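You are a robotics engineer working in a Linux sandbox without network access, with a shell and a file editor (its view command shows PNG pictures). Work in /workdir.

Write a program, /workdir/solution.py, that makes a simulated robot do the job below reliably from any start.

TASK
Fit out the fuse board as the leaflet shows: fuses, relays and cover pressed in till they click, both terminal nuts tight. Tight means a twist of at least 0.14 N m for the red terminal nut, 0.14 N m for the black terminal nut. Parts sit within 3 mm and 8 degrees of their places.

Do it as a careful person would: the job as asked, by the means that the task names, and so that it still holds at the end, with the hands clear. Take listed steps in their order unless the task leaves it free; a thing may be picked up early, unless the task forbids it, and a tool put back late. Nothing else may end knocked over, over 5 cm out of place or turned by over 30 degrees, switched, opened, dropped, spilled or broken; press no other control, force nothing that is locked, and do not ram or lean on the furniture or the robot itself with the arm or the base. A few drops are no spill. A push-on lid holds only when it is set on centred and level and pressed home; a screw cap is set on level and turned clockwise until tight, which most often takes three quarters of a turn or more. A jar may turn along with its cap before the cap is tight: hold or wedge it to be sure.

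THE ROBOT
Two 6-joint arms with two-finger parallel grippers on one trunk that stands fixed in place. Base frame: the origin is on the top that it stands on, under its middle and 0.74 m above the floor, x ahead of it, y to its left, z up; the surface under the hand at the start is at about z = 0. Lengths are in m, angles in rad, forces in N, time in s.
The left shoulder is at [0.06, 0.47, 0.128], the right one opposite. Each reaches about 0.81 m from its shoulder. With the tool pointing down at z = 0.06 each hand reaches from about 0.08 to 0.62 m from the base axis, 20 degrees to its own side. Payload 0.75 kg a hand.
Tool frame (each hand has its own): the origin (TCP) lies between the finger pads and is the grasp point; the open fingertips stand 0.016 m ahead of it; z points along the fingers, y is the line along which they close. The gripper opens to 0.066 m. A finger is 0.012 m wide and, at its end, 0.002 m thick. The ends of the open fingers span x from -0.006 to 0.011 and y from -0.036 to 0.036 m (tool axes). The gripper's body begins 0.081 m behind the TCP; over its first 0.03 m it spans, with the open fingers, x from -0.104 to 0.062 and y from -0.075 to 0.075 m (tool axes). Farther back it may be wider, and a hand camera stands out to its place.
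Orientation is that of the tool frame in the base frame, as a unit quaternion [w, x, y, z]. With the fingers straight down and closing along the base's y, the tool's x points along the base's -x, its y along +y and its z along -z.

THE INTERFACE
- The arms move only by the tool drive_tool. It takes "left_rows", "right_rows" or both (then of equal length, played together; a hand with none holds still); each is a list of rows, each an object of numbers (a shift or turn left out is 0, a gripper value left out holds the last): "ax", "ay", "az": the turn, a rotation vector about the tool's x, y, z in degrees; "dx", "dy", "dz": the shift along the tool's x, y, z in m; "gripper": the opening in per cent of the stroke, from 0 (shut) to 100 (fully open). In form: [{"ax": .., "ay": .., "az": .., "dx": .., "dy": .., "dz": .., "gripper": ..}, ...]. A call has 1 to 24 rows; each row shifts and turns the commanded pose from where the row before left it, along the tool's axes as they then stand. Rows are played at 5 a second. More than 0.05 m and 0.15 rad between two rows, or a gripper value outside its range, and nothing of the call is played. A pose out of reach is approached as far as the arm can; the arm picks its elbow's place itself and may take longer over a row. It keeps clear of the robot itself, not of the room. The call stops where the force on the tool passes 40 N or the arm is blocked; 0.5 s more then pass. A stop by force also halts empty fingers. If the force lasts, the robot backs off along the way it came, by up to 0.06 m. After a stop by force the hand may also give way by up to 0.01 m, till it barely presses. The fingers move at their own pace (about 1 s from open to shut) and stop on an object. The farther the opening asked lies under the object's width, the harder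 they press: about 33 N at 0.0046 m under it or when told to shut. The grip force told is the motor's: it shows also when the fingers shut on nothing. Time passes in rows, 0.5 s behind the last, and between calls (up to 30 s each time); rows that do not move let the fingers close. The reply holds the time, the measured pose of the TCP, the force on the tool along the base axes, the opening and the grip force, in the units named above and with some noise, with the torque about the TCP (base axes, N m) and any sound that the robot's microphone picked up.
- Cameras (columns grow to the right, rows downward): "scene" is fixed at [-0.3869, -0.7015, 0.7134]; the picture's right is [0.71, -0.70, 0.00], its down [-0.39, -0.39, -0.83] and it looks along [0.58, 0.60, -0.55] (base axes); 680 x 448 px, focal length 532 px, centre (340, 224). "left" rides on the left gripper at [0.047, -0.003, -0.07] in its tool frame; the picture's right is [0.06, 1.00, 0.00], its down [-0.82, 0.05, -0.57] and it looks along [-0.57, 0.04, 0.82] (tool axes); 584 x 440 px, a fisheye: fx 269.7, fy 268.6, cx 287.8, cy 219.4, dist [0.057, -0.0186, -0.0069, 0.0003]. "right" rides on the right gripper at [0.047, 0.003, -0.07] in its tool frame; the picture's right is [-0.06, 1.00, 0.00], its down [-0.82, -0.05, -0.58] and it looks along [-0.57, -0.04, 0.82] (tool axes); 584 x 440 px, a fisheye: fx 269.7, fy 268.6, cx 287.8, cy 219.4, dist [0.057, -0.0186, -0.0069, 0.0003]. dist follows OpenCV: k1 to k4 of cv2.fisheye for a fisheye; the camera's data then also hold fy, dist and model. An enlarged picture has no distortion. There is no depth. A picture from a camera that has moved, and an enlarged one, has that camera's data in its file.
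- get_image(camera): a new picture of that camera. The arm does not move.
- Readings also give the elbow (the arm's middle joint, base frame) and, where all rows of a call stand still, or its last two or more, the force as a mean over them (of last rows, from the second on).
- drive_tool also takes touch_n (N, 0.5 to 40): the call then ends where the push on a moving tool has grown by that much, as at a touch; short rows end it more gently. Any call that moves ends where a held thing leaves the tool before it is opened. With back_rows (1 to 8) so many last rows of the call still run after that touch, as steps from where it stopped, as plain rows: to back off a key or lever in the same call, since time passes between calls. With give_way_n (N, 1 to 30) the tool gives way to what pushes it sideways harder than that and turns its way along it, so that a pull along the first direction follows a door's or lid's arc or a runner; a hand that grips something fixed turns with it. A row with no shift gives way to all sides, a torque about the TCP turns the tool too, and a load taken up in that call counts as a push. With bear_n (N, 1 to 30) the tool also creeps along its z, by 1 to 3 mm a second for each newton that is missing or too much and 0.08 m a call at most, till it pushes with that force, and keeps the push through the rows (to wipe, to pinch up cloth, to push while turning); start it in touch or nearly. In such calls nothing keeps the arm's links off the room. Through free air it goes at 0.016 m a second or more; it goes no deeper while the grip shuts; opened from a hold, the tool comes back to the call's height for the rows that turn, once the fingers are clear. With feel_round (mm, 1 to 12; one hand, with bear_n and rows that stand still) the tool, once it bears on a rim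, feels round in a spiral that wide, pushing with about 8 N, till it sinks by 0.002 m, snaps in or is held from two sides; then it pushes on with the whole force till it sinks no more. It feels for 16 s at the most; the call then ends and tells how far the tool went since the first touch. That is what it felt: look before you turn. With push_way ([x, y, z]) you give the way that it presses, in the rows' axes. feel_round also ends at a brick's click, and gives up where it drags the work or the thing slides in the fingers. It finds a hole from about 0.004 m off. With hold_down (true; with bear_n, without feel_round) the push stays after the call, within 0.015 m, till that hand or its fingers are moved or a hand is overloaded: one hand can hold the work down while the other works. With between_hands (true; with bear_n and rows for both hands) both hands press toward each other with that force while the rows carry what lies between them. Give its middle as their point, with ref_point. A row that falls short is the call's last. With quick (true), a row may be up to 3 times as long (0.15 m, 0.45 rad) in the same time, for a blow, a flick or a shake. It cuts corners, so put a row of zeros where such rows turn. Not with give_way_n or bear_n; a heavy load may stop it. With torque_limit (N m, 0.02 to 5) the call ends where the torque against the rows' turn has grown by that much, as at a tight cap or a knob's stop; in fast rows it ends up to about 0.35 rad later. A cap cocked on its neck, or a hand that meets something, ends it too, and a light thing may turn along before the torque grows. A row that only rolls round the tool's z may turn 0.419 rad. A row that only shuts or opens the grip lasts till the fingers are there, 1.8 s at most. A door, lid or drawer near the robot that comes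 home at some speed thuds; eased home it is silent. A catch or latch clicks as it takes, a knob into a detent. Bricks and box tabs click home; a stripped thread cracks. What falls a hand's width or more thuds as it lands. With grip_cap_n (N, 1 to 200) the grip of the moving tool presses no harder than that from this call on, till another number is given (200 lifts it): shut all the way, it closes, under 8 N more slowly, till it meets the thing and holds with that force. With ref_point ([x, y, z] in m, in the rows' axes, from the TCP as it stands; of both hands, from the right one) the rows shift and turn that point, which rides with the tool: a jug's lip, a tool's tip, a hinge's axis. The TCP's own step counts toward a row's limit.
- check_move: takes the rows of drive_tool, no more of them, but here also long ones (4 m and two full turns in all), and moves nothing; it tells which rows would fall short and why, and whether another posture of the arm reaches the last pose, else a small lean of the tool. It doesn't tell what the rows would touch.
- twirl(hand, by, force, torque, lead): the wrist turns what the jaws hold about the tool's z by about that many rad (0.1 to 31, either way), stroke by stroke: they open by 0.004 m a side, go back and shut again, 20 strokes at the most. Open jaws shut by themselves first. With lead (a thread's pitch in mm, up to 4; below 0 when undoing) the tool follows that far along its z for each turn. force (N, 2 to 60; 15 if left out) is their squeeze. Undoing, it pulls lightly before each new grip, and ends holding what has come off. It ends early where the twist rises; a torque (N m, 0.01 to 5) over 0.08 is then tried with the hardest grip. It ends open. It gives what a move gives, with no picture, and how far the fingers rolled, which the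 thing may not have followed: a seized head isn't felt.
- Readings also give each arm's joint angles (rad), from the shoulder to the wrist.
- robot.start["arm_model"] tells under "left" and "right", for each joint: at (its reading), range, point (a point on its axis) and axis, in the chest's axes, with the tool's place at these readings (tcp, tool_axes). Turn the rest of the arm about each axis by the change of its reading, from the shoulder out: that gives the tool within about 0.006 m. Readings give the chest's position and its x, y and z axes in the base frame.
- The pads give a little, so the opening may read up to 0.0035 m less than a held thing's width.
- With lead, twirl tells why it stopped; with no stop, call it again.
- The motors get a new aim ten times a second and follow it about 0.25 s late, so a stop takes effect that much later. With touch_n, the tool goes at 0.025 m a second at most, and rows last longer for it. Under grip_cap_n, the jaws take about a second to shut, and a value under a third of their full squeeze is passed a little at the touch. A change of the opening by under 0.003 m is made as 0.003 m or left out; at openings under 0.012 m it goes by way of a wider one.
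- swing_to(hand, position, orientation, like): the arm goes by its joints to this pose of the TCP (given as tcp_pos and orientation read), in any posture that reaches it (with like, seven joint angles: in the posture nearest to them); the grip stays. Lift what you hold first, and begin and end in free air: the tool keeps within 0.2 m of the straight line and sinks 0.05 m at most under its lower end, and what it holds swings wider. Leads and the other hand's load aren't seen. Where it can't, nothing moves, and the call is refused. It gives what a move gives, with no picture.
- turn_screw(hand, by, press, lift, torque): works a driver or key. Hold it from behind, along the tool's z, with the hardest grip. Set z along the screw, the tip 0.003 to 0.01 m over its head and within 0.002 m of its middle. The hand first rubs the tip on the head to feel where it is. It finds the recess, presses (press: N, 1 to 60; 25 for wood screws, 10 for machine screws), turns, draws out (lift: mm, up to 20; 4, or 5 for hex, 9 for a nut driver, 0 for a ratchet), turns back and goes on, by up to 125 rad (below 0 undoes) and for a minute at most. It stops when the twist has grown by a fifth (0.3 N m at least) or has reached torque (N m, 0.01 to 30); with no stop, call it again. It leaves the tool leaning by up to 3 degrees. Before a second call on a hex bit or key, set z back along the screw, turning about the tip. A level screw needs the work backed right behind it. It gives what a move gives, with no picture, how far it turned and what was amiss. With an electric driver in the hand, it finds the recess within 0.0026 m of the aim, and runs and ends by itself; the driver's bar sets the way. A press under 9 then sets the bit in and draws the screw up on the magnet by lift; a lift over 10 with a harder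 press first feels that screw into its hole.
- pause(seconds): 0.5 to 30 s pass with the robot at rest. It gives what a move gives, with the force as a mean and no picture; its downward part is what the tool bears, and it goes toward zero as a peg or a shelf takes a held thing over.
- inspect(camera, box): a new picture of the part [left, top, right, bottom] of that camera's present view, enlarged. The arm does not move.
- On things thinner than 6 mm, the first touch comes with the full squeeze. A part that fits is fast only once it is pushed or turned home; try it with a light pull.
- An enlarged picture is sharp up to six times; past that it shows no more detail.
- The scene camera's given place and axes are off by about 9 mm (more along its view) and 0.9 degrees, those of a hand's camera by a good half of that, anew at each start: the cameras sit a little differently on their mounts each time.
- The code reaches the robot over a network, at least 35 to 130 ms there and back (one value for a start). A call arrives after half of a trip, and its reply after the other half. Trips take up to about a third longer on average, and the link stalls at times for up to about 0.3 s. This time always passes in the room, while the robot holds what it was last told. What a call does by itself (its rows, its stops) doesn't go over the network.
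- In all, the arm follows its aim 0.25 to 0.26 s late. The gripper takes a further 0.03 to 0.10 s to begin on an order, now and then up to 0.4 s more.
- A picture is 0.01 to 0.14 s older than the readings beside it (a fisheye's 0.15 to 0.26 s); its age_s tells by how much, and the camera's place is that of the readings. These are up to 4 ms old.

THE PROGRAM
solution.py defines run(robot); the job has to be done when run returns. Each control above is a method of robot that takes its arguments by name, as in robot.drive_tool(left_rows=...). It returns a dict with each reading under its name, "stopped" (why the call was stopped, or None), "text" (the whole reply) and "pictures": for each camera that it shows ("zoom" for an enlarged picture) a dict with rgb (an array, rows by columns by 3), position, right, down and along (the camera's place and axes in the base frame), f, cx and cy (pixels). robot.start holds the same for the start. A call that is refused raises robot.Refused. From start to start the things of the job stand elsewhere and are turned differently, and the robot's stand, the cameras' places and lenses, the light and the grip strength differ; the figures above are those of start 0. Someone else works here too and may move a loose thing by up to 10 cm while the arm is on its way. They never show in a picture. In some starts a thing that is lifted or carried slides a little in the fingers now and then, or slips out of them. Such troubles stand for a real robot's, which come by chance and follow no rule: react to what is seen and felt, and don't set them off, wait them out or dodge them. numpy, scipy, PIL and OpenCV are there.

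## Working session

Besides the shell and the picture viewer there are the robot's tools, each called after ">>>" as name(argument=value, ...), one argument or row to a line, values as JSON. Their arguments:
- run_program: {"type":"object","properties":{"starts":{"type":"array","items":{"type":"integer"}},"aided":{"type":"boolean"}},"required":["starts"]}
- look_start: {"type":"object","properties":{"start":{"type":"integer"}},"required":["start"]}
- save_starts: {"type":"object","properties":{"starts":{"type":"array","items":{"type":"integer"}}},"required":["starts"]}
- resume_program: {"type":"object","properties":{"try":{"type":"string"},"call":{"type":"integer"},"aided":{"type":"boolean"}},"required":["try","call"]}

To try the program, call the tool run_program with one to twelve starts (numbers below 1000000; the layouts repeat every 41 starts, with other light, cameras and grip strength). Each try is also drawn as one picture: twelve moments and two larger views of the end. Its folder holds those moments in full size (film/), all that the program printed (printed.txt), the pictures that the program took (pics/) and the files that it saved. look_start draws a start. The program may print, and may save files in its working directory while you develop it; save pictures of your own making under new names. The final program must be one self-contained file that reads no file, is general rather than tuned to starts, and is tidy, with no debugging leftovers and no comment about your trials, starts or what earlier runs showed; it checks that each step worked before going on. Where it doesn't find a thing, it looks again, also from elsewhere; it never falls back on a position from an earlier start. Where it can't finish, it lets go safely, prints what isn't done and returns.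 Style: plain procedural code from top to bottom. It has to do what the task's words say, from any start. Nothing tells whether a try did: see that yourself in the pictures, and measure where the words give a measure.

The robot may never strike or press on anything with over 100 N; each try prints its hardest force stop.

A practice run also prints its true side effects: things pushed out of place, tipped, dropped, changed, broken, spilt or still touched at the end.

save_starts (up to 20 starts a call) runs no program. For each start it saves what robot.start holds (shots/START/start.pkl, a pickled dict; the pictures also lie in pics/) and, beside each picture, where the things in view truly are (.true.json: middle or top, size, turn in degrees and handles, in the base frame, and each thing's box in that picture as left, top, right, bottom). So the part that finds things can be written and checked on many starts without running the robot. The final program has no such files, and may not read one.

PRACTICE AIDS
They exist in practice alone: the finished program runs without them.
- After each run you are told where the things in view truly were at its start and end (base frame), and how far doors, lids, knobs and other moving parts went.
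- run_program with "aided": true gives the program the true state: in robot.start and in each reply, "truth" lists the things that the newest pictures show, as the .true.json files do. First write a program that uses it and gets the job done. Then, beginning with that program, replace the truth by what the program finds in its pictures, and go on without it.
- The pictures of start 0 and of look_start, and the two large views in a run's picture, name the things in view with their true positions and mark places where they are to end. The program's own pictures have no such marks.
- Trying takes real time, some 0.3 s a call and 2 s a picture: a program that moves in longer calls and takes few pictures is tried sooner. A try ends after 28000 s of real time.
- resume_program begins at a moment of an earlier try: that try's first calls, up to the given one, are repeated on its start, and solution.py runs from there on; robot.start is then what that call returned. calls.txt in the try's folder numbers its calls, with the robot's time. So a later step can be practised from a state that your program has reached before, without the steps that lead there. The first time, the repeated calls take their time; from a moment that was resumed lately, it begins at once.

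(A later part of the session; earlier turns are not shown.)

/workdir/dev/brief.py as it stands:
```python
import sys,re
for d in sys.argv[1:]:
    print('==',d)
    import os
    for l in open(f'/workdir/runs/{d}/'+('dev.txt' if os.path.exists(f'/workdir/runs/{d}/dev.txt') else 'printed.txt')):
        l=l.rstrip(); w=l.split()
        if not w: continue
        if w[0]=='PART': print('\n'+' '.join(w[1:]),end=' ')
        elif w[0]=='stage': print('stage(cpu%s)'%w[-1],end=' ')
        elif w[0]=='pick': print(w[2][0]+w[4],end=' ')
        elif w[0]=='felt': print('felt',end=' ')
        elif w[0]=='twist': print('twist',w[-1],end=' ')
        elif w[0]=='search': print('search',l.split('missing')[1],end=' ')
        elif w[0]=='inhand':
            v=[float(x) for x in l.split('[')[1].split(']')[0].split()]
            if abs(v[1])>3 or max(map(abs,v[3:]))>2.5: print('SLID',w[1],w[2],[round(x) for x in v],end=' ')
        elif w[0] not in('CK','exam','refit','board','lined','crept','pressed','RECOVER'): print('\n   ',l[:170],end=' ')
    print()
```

>>> run_program(
  starts=[8,9,11,15,16,17],
)

```text
start 8: the program ran to its end; ended at 1460 s after 933 calls; force stops 0; side effects: none; picture: runs/038_start8/film.png
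truly, at the start (base frame, m): blue fuse middle [0.176, 0.13, 0.005], turned -1.0 degrees; red fuse middle [0.265, 0.077, 0.005], turned -41.0 degrees; orange fuse middle [0.248, -0.094, 0.005], turned 12.0 degrees; green fuse middle [0.195, 0.2, 0.005], turned -145.0 degrees; yellow fuse middle [0.235, 0.01, 0.005], turned -72.0 degrees; green fuse middle [0.481, -0.078, 0.005], turned -102.0 degrees; yellow fuse middle [0.518, 0.134, 0.005], turned 141.0 degrees; orange fuse middle [0.257, 0.188, 0.005], turned 86.0 degrees; black relay middle [0.092, 0.128, 0.018], turned -112.0 degrees; cream relay middle [0.391, 0.269, 0.018], turned 79.0 degrees; red terminal nut middle [0.195, -0.249, 0.008], turned -143.0 degrees; black terminal nut middle [0.21, -0.492, 0.008], turned 146.0 degrees; fuse cover middle [0.371, -0.342, 0.033], turned -178.0 degrees; leaflet middle [0.645, -0.131, 0.133], turned -88.0 degrees
truly, at the end (base frame, m): blue fuse middle [0.384, 0.006, 0.043], turned -90.0 degrees; red fuse middle [0.384, -0.027, 0.043], turned 90.0 degrees; orange fuse middle [0.384, -0.06, 0.043], turned 90.0 degrees; green fuse middle [0.336, -0.027, 0.043], turned -90.0 degrees; yellow fuse middle [0.336, -0.06, 0.043], turned -90.0 degrees; green fuse middle [0.384, -0.093, 0.043], turned 91.0 degrees; yellow fuse middle [0.336, 0.006, 0.044], turned -90.0 degrees; orange fuse middle [0.336, -0.093, 0.044], turned -90.0 degrees; black relay middle [0.386, -0.14, 0.045], turned -92.0 degrees; cream relay middle [0.334, -0.14, 0.044], turned -89.0 degrees; red terminal nut middle [0.396, -0.21, 0.038], turned 92.0 degrees; black terminal nut middle [0.324, -0.21, 0.038], turned -22.0 degrees; fuse cover middle [0.36, -0.072, 0.053], turned -90.0 degrees
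The fuse board is fitted out.
END t 1459.6 calls 933 pics 136 {'thud': 0, 'pop': 0, 'crack': 0, 'left the tool': 0, 'snap': 11} setbacks 2 MB 234 cpu 95

start 9: the program ran to its end; ended at 1624 s after 758 calls; force stops 0; side effects: none; picture: runs/038_start9/film.png
truly, at the start (base frame, m): blue fuse middle [0.149, 0.272, 0.005], turned 114.0 degrees; red fuse middle [0.122, 0.02, 0.005], turned 5.0 degrees; orange fuse middle [0.349, 0.106, 0.013], turned 94.0 degrees; green fuse middle [0.12, 0.178, 0.005], turned -7.0 degrees; yellow fuse middle [0.237, 0.256, 0.005], turned -13.0 degrees; green fuse middle [0.227, 0.198, 0.005], turned -153.0 degrees; yellow fuse middle [0.218, -0.091, 0.005], turned -158.0 degrees; orange fuse middle [0.179, -0.142, 0.005], turned 5.0 degrees; black relay middle [0.423, 0.211, 0.018], turned -97.0 degrees; cream relay middle [0.515, 0.197, 0.018], turned 53.0 degrees; red terminal nut middle [0.222, -0.339, 0.008], turned -68.0 degrees; black terminal nut middle [0.233, -0.436, 0.008], turned 38.0 degrees; fuse cover middle [0.408, -0.385, 0.033], turned -95.0 degrees; leaflet middle [0.658, -0.08, 0.133], turned -88.0 degrees
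truly, at the end (base frame, m): blue fuse middle [0.384, 0.006, 0.044], turned -90.0 degrees; red fuse middle [0.384, -0.027, 0.043], turned -89.0 degrees; orange fuse middle [0.336, -0.093, 0.043], turned -90.0 degrees; green fuse middle [0.336, -0.027, 0.043], turned -90.0 degrees; yellow fuse middle [0.336, -0.06, 0.043], turned -90.0 degrees; green fuse middle [0.384, -0.093, 0.043], turned -90.0 degrees; yellow fuse middle [0.336, 0.006, 0.043], turned -90.0 degrees; orange fuse middle [0.384, -0.06, 0.043], turned 89.0 degrees; black relay middle [0.423, 0.211, 0.018], turned -97.0 degrees; cream relay middle [0.334, -0.14, 0.045], turned 91.0 degrees; red terminal nut middle [0.222, -0.339, 0.008], turned -68.0 degrees; black terminal nut middle [0.233, -0.436, 0.008], turned 38.0 degrees; fuse cover middle [0.408, -0.385, 0.033], turned -95.0 degrees
Not done: the black relay, the black terminal nut, the red terminal nut, the clear cover.
END t 1624.4 calls 758 pics 164 {'thud': 0, 'pop': 0, 'crack': 0, 'left the tool': 0, 'snap': 9} setbacks 2 MB 406 cpu 498

start 11: the program ran to its end; ended at 1509 s after 782 calls; force stops 0; side effects: none; picture: runs/038_start11/film.png
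truly, at the start (base frame, m): blue fuse middle [0.476, 0.299, 0.005], turned -130.0 degrees; red fuse middle [0.26, -0.108, 0.005], turned 24.0 degrees; orange fuse middle [0.274, 0.054, 0.005], turned -178.0 degrees; green fuse middle [0.405, 0.076, 0.005], turned 139.0 degrees; yellow fuse middle [0.28, 0.349, 0.005], turned -129.0 degrees; green fuse middle [0.19, 0.037, 0.005], turned 47.0 degrees; yellow fuse middle [0.051, 0.239, 0.005], turned 109.0 degrees; orange fuse middle [0.492, -0.183, 0.005], turned -162.0 degrees; black relay middle [0.483, 0.139, 0.018], turned 4.0 degrees; cream relay middle [0.232, 0.182, 0.018], turned 23.0 degrees; red terminal nut middle [0.121, -0.189, 0.008], turned 46.0 degrees; black terminal nut middle [0.196, -0.176, 0.008], turned -115.0 degrees; fuse cover middle [0.329, -0.415, 0.033], turned -138.0 degrees; leaflet middle [0.643, -0.082, 0.133], turned -88.0 degrees
truly, at the end (base frame, m): blue fuse middle [0.384, 0.006, 0.043], turned -90.0 degrees; red fuse middle [0.384, -0.027, 0.043], turned 91.0 degrees; orange fuse middle [0.336, -0.093, 0.043], turned -90.0 degrees; green fuse middle [0.336, -0.028, 0.043], turned -90.0 degrees; yellow fuse middle [0.336, 0.006, 0.043], turned -90.0 degrees; green fuse middle [0.384, -0.093, 0.043], turned 90.0 degrees; yellow fuse middle [0.336, -0.06, 0.043], turned 90.0 degrees; orange fuse middle [0.384, -0.06, 0.043], turned 90.0 degrees; black relay middle [0.385, -0.14, 0.045], turned -90.0 degrees; cream relay middle [0.334, -0.14, 0.044], turned 90.0 degrees; red terminal nut middle [0.396, -0.21, 0.038], turned -12.0 degrees; black terminal nut middle [0.324, -0.21, 0.038], turned -159.0 degrees; fuse cover middle [0.36, -0.072, 0.053], turned -90.0 degrees
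The fuse board is fitted out.
END t 1509.2 calls 782 pics 139 {'thud': 0, 'pop': 0, 'crack': 0, 'left the tool': 0, 'snap': 11} setbacks 1 MB 269 cpu 134

start 15: the program ran to its end; ended at 1439 s after 835 calls; force stops 0; side effects: none; picture: runs/038_start15/film.png
truly, at the start (base frame, m): blue fuse middle [0.4, 0.009, 0.005], turned -177.0 degrees; red fuse middle [0.379, 0.404, 0.005], turned -26.0 degrees; orange fuse middle [0.178, 0.224, 0.005], turned 147.0 degrees; green fuse middle [0.333, 0.143, 0.009], turned 90.0 degrees; yellow fuse middle [0.306, 0.363, 0.005], turned -156.0 degrees; green fuse middle [0.178, -0.05, 0.005], turned -26.0 degrees; yellow fuse middle [0.228, 0.37, 0.005], turned 165.0 degrees; orange fuse middle [0.446, 0.364, 0.005], turned -19.0 degrees; black relay middle [0.107, 0.017, 0.018], turned 113.0 degrees; cream relay middle [0.076, -0.047, 0.018], turned -51.0 degrees; red terminal nut middle [0.241, -0.224, 0.008], turned -50.0 degrees; black terminal nut middle [0.213, -0.347, 0.008], turned 95.0 degrees; fuse cover middle [0.432, -0.43, 0.033], turned -131.0 degrees; leaflet middle [0.572, 0.055, 0.133], turned -78.0 degrees
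truly, at the end (base frame, m): blue fuse middle [0.334, 0.056, 0.043], turned 90.0 degrees; red fuse middle [0.334, 0.023, 0.043], turned -91.0 degrees; orange fuse middle [0.334, -0.01, 0.043], turned -90.0 degrees; green fuse middle [0.334, -0.044, 0.044], turned 90.0 degrees; yellow fuse middle [0.286, -0.01, 0.043], turned -90.0 degrees; green fuse middle [0.286, 0.023, 0.043], turned -90.0 degrees; yellow fuse middle [0.286, 0.056, 0.043], turned -90.0 degrees; orange fuse middle [0.286, -0.043, 0.043], turned -90.0 degrees; black relay middle [0.336, -0.09, 0.044], turned 89.0 degrees; cream relay middle [0.284, -0.09, 0.045], turned -90.0 degrees; red terminal nut middle [0.346, -0.16, 0.038], turned 142.0 degrees; black terminal nut middle [0.274, -0.16, 0.038], turned 109.0 degrees; fuse cover middle [0.31, -0.022, 0.053], turned -90.0 degrees
The fuse board is fitted out.
END t 1439.2 calls 835 pics 130 {'thud': 0, 'pop': 0, 'crack': 0, 'left the tool': 0, 'snap': 11} setbacks 0 MB 328 cpu 131

start 16: the program ran to its end; ended at 1403 s after 917 calls; force stops 0; side effects: none; picture: runs/038_start16/film.png
truly, at the start (base frame, m): blue fuse middle [0.251, 0.388, 0.005], turned 5.0 degrees; red fuse middle [0.195, 0.317, 0.005], turned -137.0 degrees; orange fuse middle [0.509, 0.137, 0.005], turned 63.0 degrees; green fuse middle [0.556, 0.213, 0.005], turned -159.0 degrees; yellow fuse middle [0.523, 0.303, 0.005], turned 76.0 degrees; green fuse middle [0.096, 0.332, 0.005], turned -77.0 degrees; yellow fuse middle [0.247, 0.089, 0.005], turned -162.0 degrees; orange fuse middle [0.356, 0.196, 0.007], turned 93.0 degrees; black relay middle [0.445, 0.371, 0.018], turned -9.0 degrees; cream relay middle [0.196, 0.051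, 0.018], turned 129.0 degrees; red terminal nut middle [0.206, -0.154, 0.008], turned -178.0 degrees; black terminal nut middle [0.262, -0.083, 0.008], turned 35.0 degrees; fuse cover middle [0.348, -0.343, 0.033], turned 90.0 degrees; leaflet middle [0.651, -0.071, 0.133], turned -92.0 degrees
truly, at the end (base frame, m): blue fuse middle [0.384, 0.106, 0.043], turned -90.0 degrees; red fuse middle [0.384, 0.073, 0.043], turned -90.0 degrees; orange fuse middle [0.384, 0.04, 0.043], turned -90.0 degrees; green fuse middle [0.384, 0.007, 0.043], turned -91.0 degrees; yellow fuse middle [0.336, 0.04, 0.043], turned -90.0 degrees; green fuse middle [0.336, 0.073, 0.043], turned -90.0 degrees; yellow fuse middle [0.336, 0.106, 0.043], turned -90.0 degrees; orange fuse middle [0.336, 0.007, 0.043], turned -91.0 degrees; black relay middle [0.386, -0.04, 0.044], turned 89.0 degrees; cream relay middle [0.334, -0.04, 0.044], turned 89.0 degrees; red terminal nut middle [0.396, -0.11, 0.038], turned 137.0 degrees; black terminal nut middle [0.324, -0.11, 0.038], turned 34.0 degrees; fuse cover middle [0.36, 0.028, 0.053], turned 90.0 degrees
The fuse board is fitted out.
END t 1402.8 calls 917 pics 149 {'thud': 0, 'pop': 0, 'crack': 0, 'left the tool': 0, 'snap': 11} setbacks 1 MB 276 cpu 122

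start 17: the program ran to its end; ended at 1332 s after 809 calls; force stops 0; side effects: none; picture: runs/038_start17/film.png
truly, at the start (base frame, m): blue fuse middle [0.289, 0.415, 0.005], turned -50.0 degrees; red fuse middle [0.371, 0.226, 0.009], turned -141.0 degrees; orange fuse middle [0.133, 0.296, 0.005], turned 122.0 degrees; green fuse middle [0.449, 0.193, 0.005], turned 157.0 degrees; yellow fuse middle [0.102, -0.017, 0.005], turned -121.0 degrees; green fuse middle [0.34, 0.121, 0.005], turned 177.0 degrees; yellow fuse middle [0.419, 0.074, 0.005], turned 110.0 degrees; orange fuse middle [0.051, 0.094, 0.005], turned 73.0 degrees; black relay middle [0.175, -0.029, 0.018], turned -59.0 degrees; cream relay middle [0.229, 0.304, 0.018], turned -11.0 degrees; red terminal nut middle [0.094, -0.169, 0.008], turned -178.0 degrees; black terminal nut middle [0.127, -0.281, 0.008], turned 2.0 degrees; fuse cover middle [0.291, -0.313, 0.033], turned -42.0 degrees; leaflet middle [0.579, -0.078, 0.133], turned -86.0 degrees
truly, at the end (base frame, m): blue fuse middle [0.334, 0.056, 0.043], turned -90.0 degrees; red fuse middle [0.334, 0.023, 0.043], turned -90.0 degrees; orange fuse middle [0.286, -0.043, 0.043], turned -90.0 degrees; green fuse middle [0.286, 0.023, 0.043], turned -89.0 degrees; yellow fuse middle [0.286, 0.056, 0.043], turned -90.0 degrees; green fuse middle [0.334, -0.043, 0.043], turned -91.0 degrees; yellow fuse middle [0.286, -0.01, 0.043], turned -90.0 degrees; orange fuse middle [0.334, -0.01, 0.043], turned -90.0 degrees; black relay middle [0.335, -0.09, 0.045], turned -89.0 degrees; cream relay middle [0.284, -0.09, 0.044], turned 91.0 degrees; red terminal nut middle [0.094, -0.169, 0.008], turned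 -178.0 degrees; black terminal nut middle [0.256, -0.146, 0.032], turned -89.0 degrees; fuse cover middle [0.291, -0.313, 0.033], turned -42.0 degrees
Not done: the black terminal nut, the red terminal nut, the clear cover.
END t 1331.8 calls 809 pics 173 {'thud': 0, 'pop': 0, 'crack': 0, 'left the tool': 0, 'snap': 10} setbacks 3 MB 422 cpu 149
```

```bash
cd /workdir/dev && python3 brief.py $(cd ../runs; ls -d 038*); paste - - < /tmp/mem.txt | awk 'NR%5==0' | tr '\n' ';'
```

```text
== 038_start11
search  [] 
0 blue fuse 51@137 l5.7 
1 red fuse 77@182 stage(cpu4) r3.4 r5.5 felt 
2 orange fuse 138@271 stage(cpu9) r3.4 r5.1 
    TIPS 194@366 True 
3 green fuse 194@366 r6.2 
4 yellow fuse 225@421 l6.1 
    TIPS 270@491 True 
5 green fuse 270@491 stage(cpu4) l3.5 l5.8 SLID 302@546 0.92 [0, 0, 0, 1, 0, -4] 
    TIPS 327@587 True 
6 yellow fuse 327@587 r6.8 
    TIPS 371@656 True 
7 orange fuse 371@656 stage(cpu12) r4.6 r6.0 felt 
    Setback with the orange fuse: it has shifted too far in the fingers. 
7 orange fuse 436@798 stage(cpu7) l3.3 l5.6 
    TIPS 495@900 True 
8 cream relay 495@900 l3.6 felt 
9 black relay 523@957 stage(cpu3) l1.4 r1.7 felt 
10 black terminal nut 567@1039 r2.2 SLID 581@1058 0.8 [0, 2, 0, -3, 0, 1] twist True 
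11 red terminal nut 659@1244 r2.4 SLID 674@1264 0.95 [0, 1, 0, -3, 0, 1] twist True 
12 clear cover 750@1464 r2.5 felt 
    The fuse board is fitted out. 
    END t 1509.2 calls 782 pics 139 {'thud': 0, 'pop': 0, 'crack': 0, 'left the tool': 0, 'snap': 11} setbacks 1 MB 269 cpu 134 
== 038_start15
search  [] 
0 blue fuse 65@166 stage(cpu7) l4.1 l5.5 
1 red fuse 121@254 l7.3 
    TIPS 166@321 True 
2 orange fuse 166@321 l9.1 SLID 181@344 1.0 [0, 0, 0, 0, 0, -3] 
    TIPS 206@389 True 
3 green fuse 206@389 stage(cpu7) l4.6 r6.1 
    TIPS 279@500 True 
4 yellow fuse 279@500 stage(cpu3) l3.7 l6.0 
5 green fuse 405@586 stage(cpu13) r3.3 l8.3 
    TIPS 470@707 True 
6 yellow fuse 470@707 l7.4 
    TIPS 507@768 True 
7 orange fuse 507@768 stage(cpu3) l3.3 l5.9 
    TIPS 566@865 True 
8 cream relay 566@865 r2.2 felt 
9 black relay 593@913 r1.8 felt 
10 black terminal nut 622@970 r2.6 twist True 
11 red terminal nut 715@1180 r2.1 twist True 
12 clear cover 804@1397 r2.4 
    The fuse board is fitted out. 
    END t 1439.2 calls 835 pics 130 {'thud': 0, 'pop': 0, 'crack': 0, 'left the tool': 0, 'snap': 11} setbacks 0 MB 328 cpu 131 
== 038_start16
search  [] 
0 blue fuse 53@132 stage(cpu2) l3.7 l5.3 
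1 red fuse 172@208 l6.1 
2 orange fuse 204@247 stage(cpu5) l4.0 l5.3 
3 green fuse 252@325 stage(cpu4) l3.8 l5.1 
4 yellow fuse 300@401 stage(cpu5) l3.4 l5.4 felt 
    Setback with the yellow fuse: it has shifted too far in the fingers. 
4 yellow fuse 368@500 stage(cpu4) l3.3 l5.3 
5 green fuse 435@574 stage(cpu3) l4.0 l5.7 
    TIPS 532@663 True 
6 yellow fuse 532@663 l6.2 SLID 548@686 0.96 [0, 0, 0, 0, 0, -3] 
    TIPS 571@722 True 
7 orange fuse 571@722 stage(cpu5) l3.4 l5.7 
    TIPS 648@826 True 
8 cream relay 648@826 r2.0 SLID 664@852 0.8 [-1, 0, 0, -3, 0, 0] felt 
9 black relay 676@879 search  [] l3.1 felt 
10 black terminal nut 720@957 r2.0 twist True 
11 red terminal nut 803@1158 r2.4 twist True 
12 clear cover 886@1358 r3.3 
    The fuse board is fitted out. 
    END t 1402.8 calls 917 pics 149 {'thud': 0, 'pop': 0, 'crack': 0, 'left the tool': 0, 'snap': 11} setbacks 1 MB 276 cpu 122 
== 038_start17
search  [] 
0 blue fuse 30@76 l8.0 
    TIPS 70@139 True 
1 red fuse 70@139 stage(cpu2) l5.3 l5.4 
    TIPS 135@227 True 
2 orange fuse 135@227 stage(cpu8) l4.6 l5.4 
    TIPS 202@335 True 
3 green fuse 202@335 stage(cpu9) l5.1 l6.2 
    TIPS 270@464 True 
4 yellow fuse 270@464 l5.6 
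5 green fuse 302@516 stage(cpu3) l3.6 l5.6 
    TIPS 354@599 True 
6 yellow fuse 354@599 stage(cpu4) l3.6 l5.8 
    TIPS 411@695 True 
7 orange fuse 411@695 stage(cpu4) l3.5 l5.9 
8 cream relay 525@771 l3.4 felt 
9 black relay 555@819 r1.7 felt 
10 black terminal nut 581@875 search  [] r2.5 felt 
    Setback with the black terminal nut: it is not on its stud. 
10 black terminal nut 643@976 search  ['blackterminal nut'] 
    Setback with the black terminal nut: it is not to be seen. 
10 black terminal nut 725@1153 search  ['blackterminal nut'] 
    Setback with the black terminal nut: it is not to be seen. 
    Not done: the black terminal nut, the red terminal nut, the clear cover. 
    END t 1331.8 calls 809 pics 173 {'thud': 0, 'pop': 0, 'crack': 0, 'left the tool': 0, 'snap': 10} setbacks 3 MB 422 cpu 149 
== 038_start8
search  [] 
0 blue fuse 25@60 stage(cpu3) l3.4 l5.4 
    TIPS 113@180 True 
1 red fuse 113@180 stage(cpu5) l3.2 r5.2 
    TIPS 184@275 True 
2 orange fuse 184@275 r5.3 
3 green fuse 215@319 stage(cpu3) r4.0 r5.3 
    TIPS 281@417 True 
4 yellow fuse 281@417 stage(cpu2) l3.7 l5.5 
5 green fuse 328@497 l6.3 
    TIPS 371@563 True 
6 yellow fuse 371@563 stage(cpu5) l3.4 l6.2 
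    TIPS 430@666 True 
7 orange fuse 430@666 l7.2 
    Setback with the orange fuse: it is not where it was. 
7 orange fuse 441@689 search  [] stage(cpu4) l3.4 l6.0 
    TIPS 592@798 True 
8 cream relay 592@798 l3.8 felt 
9 black relay 615@851 r3.6 
    Setback with the black relay: something is in the fingers' way. 
9 black relay 626@875 stage(cpu4) l1.4 r1.9 felt 
10 black terminal nut 718@978 r3.2 twist True 
11 red terminal nut 820@1208 r2.4 twist True 
12 clear cover 907@1420 r2.4 
    The fuse board is fitted out. 
    END t 1459.6 calls 933 pics 136 {'thud': 0, 'pop': 0, 'crack': 0, 'left the tool': 0, 'snap': 11} setbacks 2 MB 234 cpu 95 
== 038_start9
search  ['blackrelay'] 
0 blue fuse 112@498 stage(cpu3) l3.6 l5.7 
    TIPS 233@592 True 
1 red fuse 233@592 l5.4 
    TIPS 272@658 True 
2 orange fuse 272@658 r5.5 
3 green fuse 300@694 l7.0 felt 
    TIPS 343@772 True 
4 yellow fuse 343@772 stage(cpu6) r3.2 l5.4 
    TIPS 412@866 True 
5 green fuse 412@866 l6.1 
    TIPS 457@929 True 
6 yellow fuse 457@929 l7.2 
    TIPS 501@994 True 
7 orange fuse 501@994 stage(cpu13) l5.0 l6.6 
    TIPS 561@1105 True 
8 cream relay 561@1105 l3.7 felt 
9 black relay 588@1164 search  ['blackrelay'] 
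    Setback with the black relay: it is not to be seen. 
9 black relay 670@1397 search  ['blackrelay'] 
    Setback with the black relay: it is not to be seen. 
    Not done: the black relay, the black terminal nut, the red terminal nut, the clear cover. 
    END t 1624.4 calls 758 pics 164 {'thud': 0, 'pop': 0, 'crack': 0, 'left the tool': 0, 'snap': 9} setbacks 2 MB 406 cpu 498 
19:20:30 1448	2.12,;19:25:31 1509	1.02,;19:30:31 1401	1.31,;19:35:31 1304	0.80,;19:40:31 1486	0.29,;19:45:31 1190	0.64,;19:50:31 668	0.46,;
```

```bash
cd /workdir; ls; ls src dev; wc -l src/*; ls -d try* runs* 2>/dev/null | head; cat dev/pv.py; cat dev/brief.py
```

```text
dev
pics
runs
shots
solution.py
src
start0
view
dev:
V5.pkl
__pycache__
aerr.py
bcal.py
bcal2.py
bcal3.py
bcal4.py
bcal5.py
brief.py
build.py
cam.py
dbg.py
e1.py
e2.py
ed.py
fr.py
kin.py
leaf.py
lib0.py
mkboards.py
mock.py
mont.py
off.py
pv.py
rec.py
sheet.py
sol.py
t1.py
t10.py
t11.py
t12.py
t13.py
t14.py
t15.py
t16.py
t17.py
t18.py
t19.py
t2.py
t20.py
t21.py
t22.py
t23.py
t24.py
t25.py
t26.py
t27.py
t28.py
t29.py
t3.py
t30.py
t31.py
t32.py
t33.py
t34.py
t35.py
t36.py
t37.py
t38.py
t39.py
t4.py
t40.py
t41.py
t42.py
t43.py
t44.py
t45.py
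t46.py
t47.py
t48.py
t49.py
t5.py
t50.py
t51.py
t6.py
t7.py
t8.py
t9.py
t_kin.py
truth.py
x1.py
x10.py
x11.py
x12.py
x13.py
x2.py
x3.py
x4.py
x40.py
x41.py
x5.py
x6.py
x7.py
x8.py
x9.py
xc.py
xd.py
xo.py

src:
p1_arms.py
p2_edges.py
p3_things.py
p4_space.py
p5_survey.py
p6_parts.py
p7_plan.py
p8_hands.py
p9_job.py
  301 src/p1_arms.py
  239 src/p2_edges.py
   73 src/p3_things.py
  139 src/p4_space.py
  215 src/p5_survey.py
  330 src/p6_parts.py
  180 src/p7_plan.py
  288 src/p8_hands.py
   97 src/p9_job.py
 1862 total
runs
"""pv.py RUN n n ... (two numbers with a dash: range): contact sheet of the program's pictures, by call number. -z: zoom on the fingers"""
from off import *
import sys,json
def pics(run):
    L=[l.split() for l in open(f'/workdir/runs/{run}/log.txt') if ' get_image ' in l]
    F=sorted((f for f in glob.glob(f'/workdir/runs/{run}/pics/*.png') if not f.split('/')[-1].startswith('000')),key=lambda f:int(f.split('/')[-1].split('_')[0]))
    return {int(l[0]):(f,l[4].split('<')[2]) for l,f in zip(L,F[-len(L):] if len(F)>len(L)+1 else F)}
def view_of(run,n,job):
    f,_=pics(run)[n]; pic=json.load(open(f[:-4]+'.json')); pic['rgb']=cv2.imread(f)[...,::-1]; arm=job.arms['right' in f]
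    w=[l for l in open(f'/workdir/runs/{run}/log.txt') if ' drive_tool '+arm.name in l and int(l.split()[0])<n][-1]
    arm.width=float(w.split('] ')[3].split()[0]); v=make_view(arm,pic); arm.joints=v.joints; v.balanced=balanced(job,v); v.blobs={}; return v
if __name__=='__main__':
    ims=[]; z='-z' in sys.argv
    for a in sys.argv[1:]:
        if a=='-z': continue
        if 'start' in a: P=pics(a); continue
        lo,hi=(int(x) for x in (a.split('-')*2)[:2])
        for n in P:
            if lo<=n<=hi:
                im=(255*(cv2.imread(P[n][0])/255)**.6).astype(np.uint8)
                im=cv2.resize(im[70:240,180:405],None,fx=1.6,fy=1.6,interpolation=cv2.INTER_CUBIC) if z else im[:340,52:532].copy()
                cv2.putText(im,f"{n} {P[n][1]}",(5,20),0,.6,(0,255,255),2); ims.append(im)
    sheet(ims,4 if z else 3)
import sys,re
for d in sys.argv[1:]:
    print('==',d)
    import os
    for l in open(f'/workdir/runs/{d}/'+('dev.txt' if os.path.exists(f'/workdir/runs/{d}/dev.txt') else 'printed.txt')):
        l=l.rstrip(); w=l.split()
        if not w: continue
        if w[0]=='PART': print('\n'+' '.join(w[1:]),end=' ')
        elif w[0]=='stage': print('stage(cpu%s)'%w[-1],end=' ')
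        elif w[0]=='pick': print(w[2][0]+w[4],end=' ')
        elif w[0]=='felt': print('felt',end=' ')
        elif w[0]=='twist': print('twist',w[-1],end=' ')
        elif w[0]=='search': print('search',l.split('missing')[1],end=' ')
        elif w[0]=='inhand':
            v=[float(x) for x in l.split('[')[1].split(']')[0].split()]
            if abs(v[1])>3 or max(map(abs,v[3:]))>2.5: print('SLID',w[1],w[2],[round(x) for x in v],end=' ')
        elif w[0] not in('CK','exam','refit','board','lined','crept','pressed','RECOVER'): print('\n   ',l[:170],end=' ')
    print()
```

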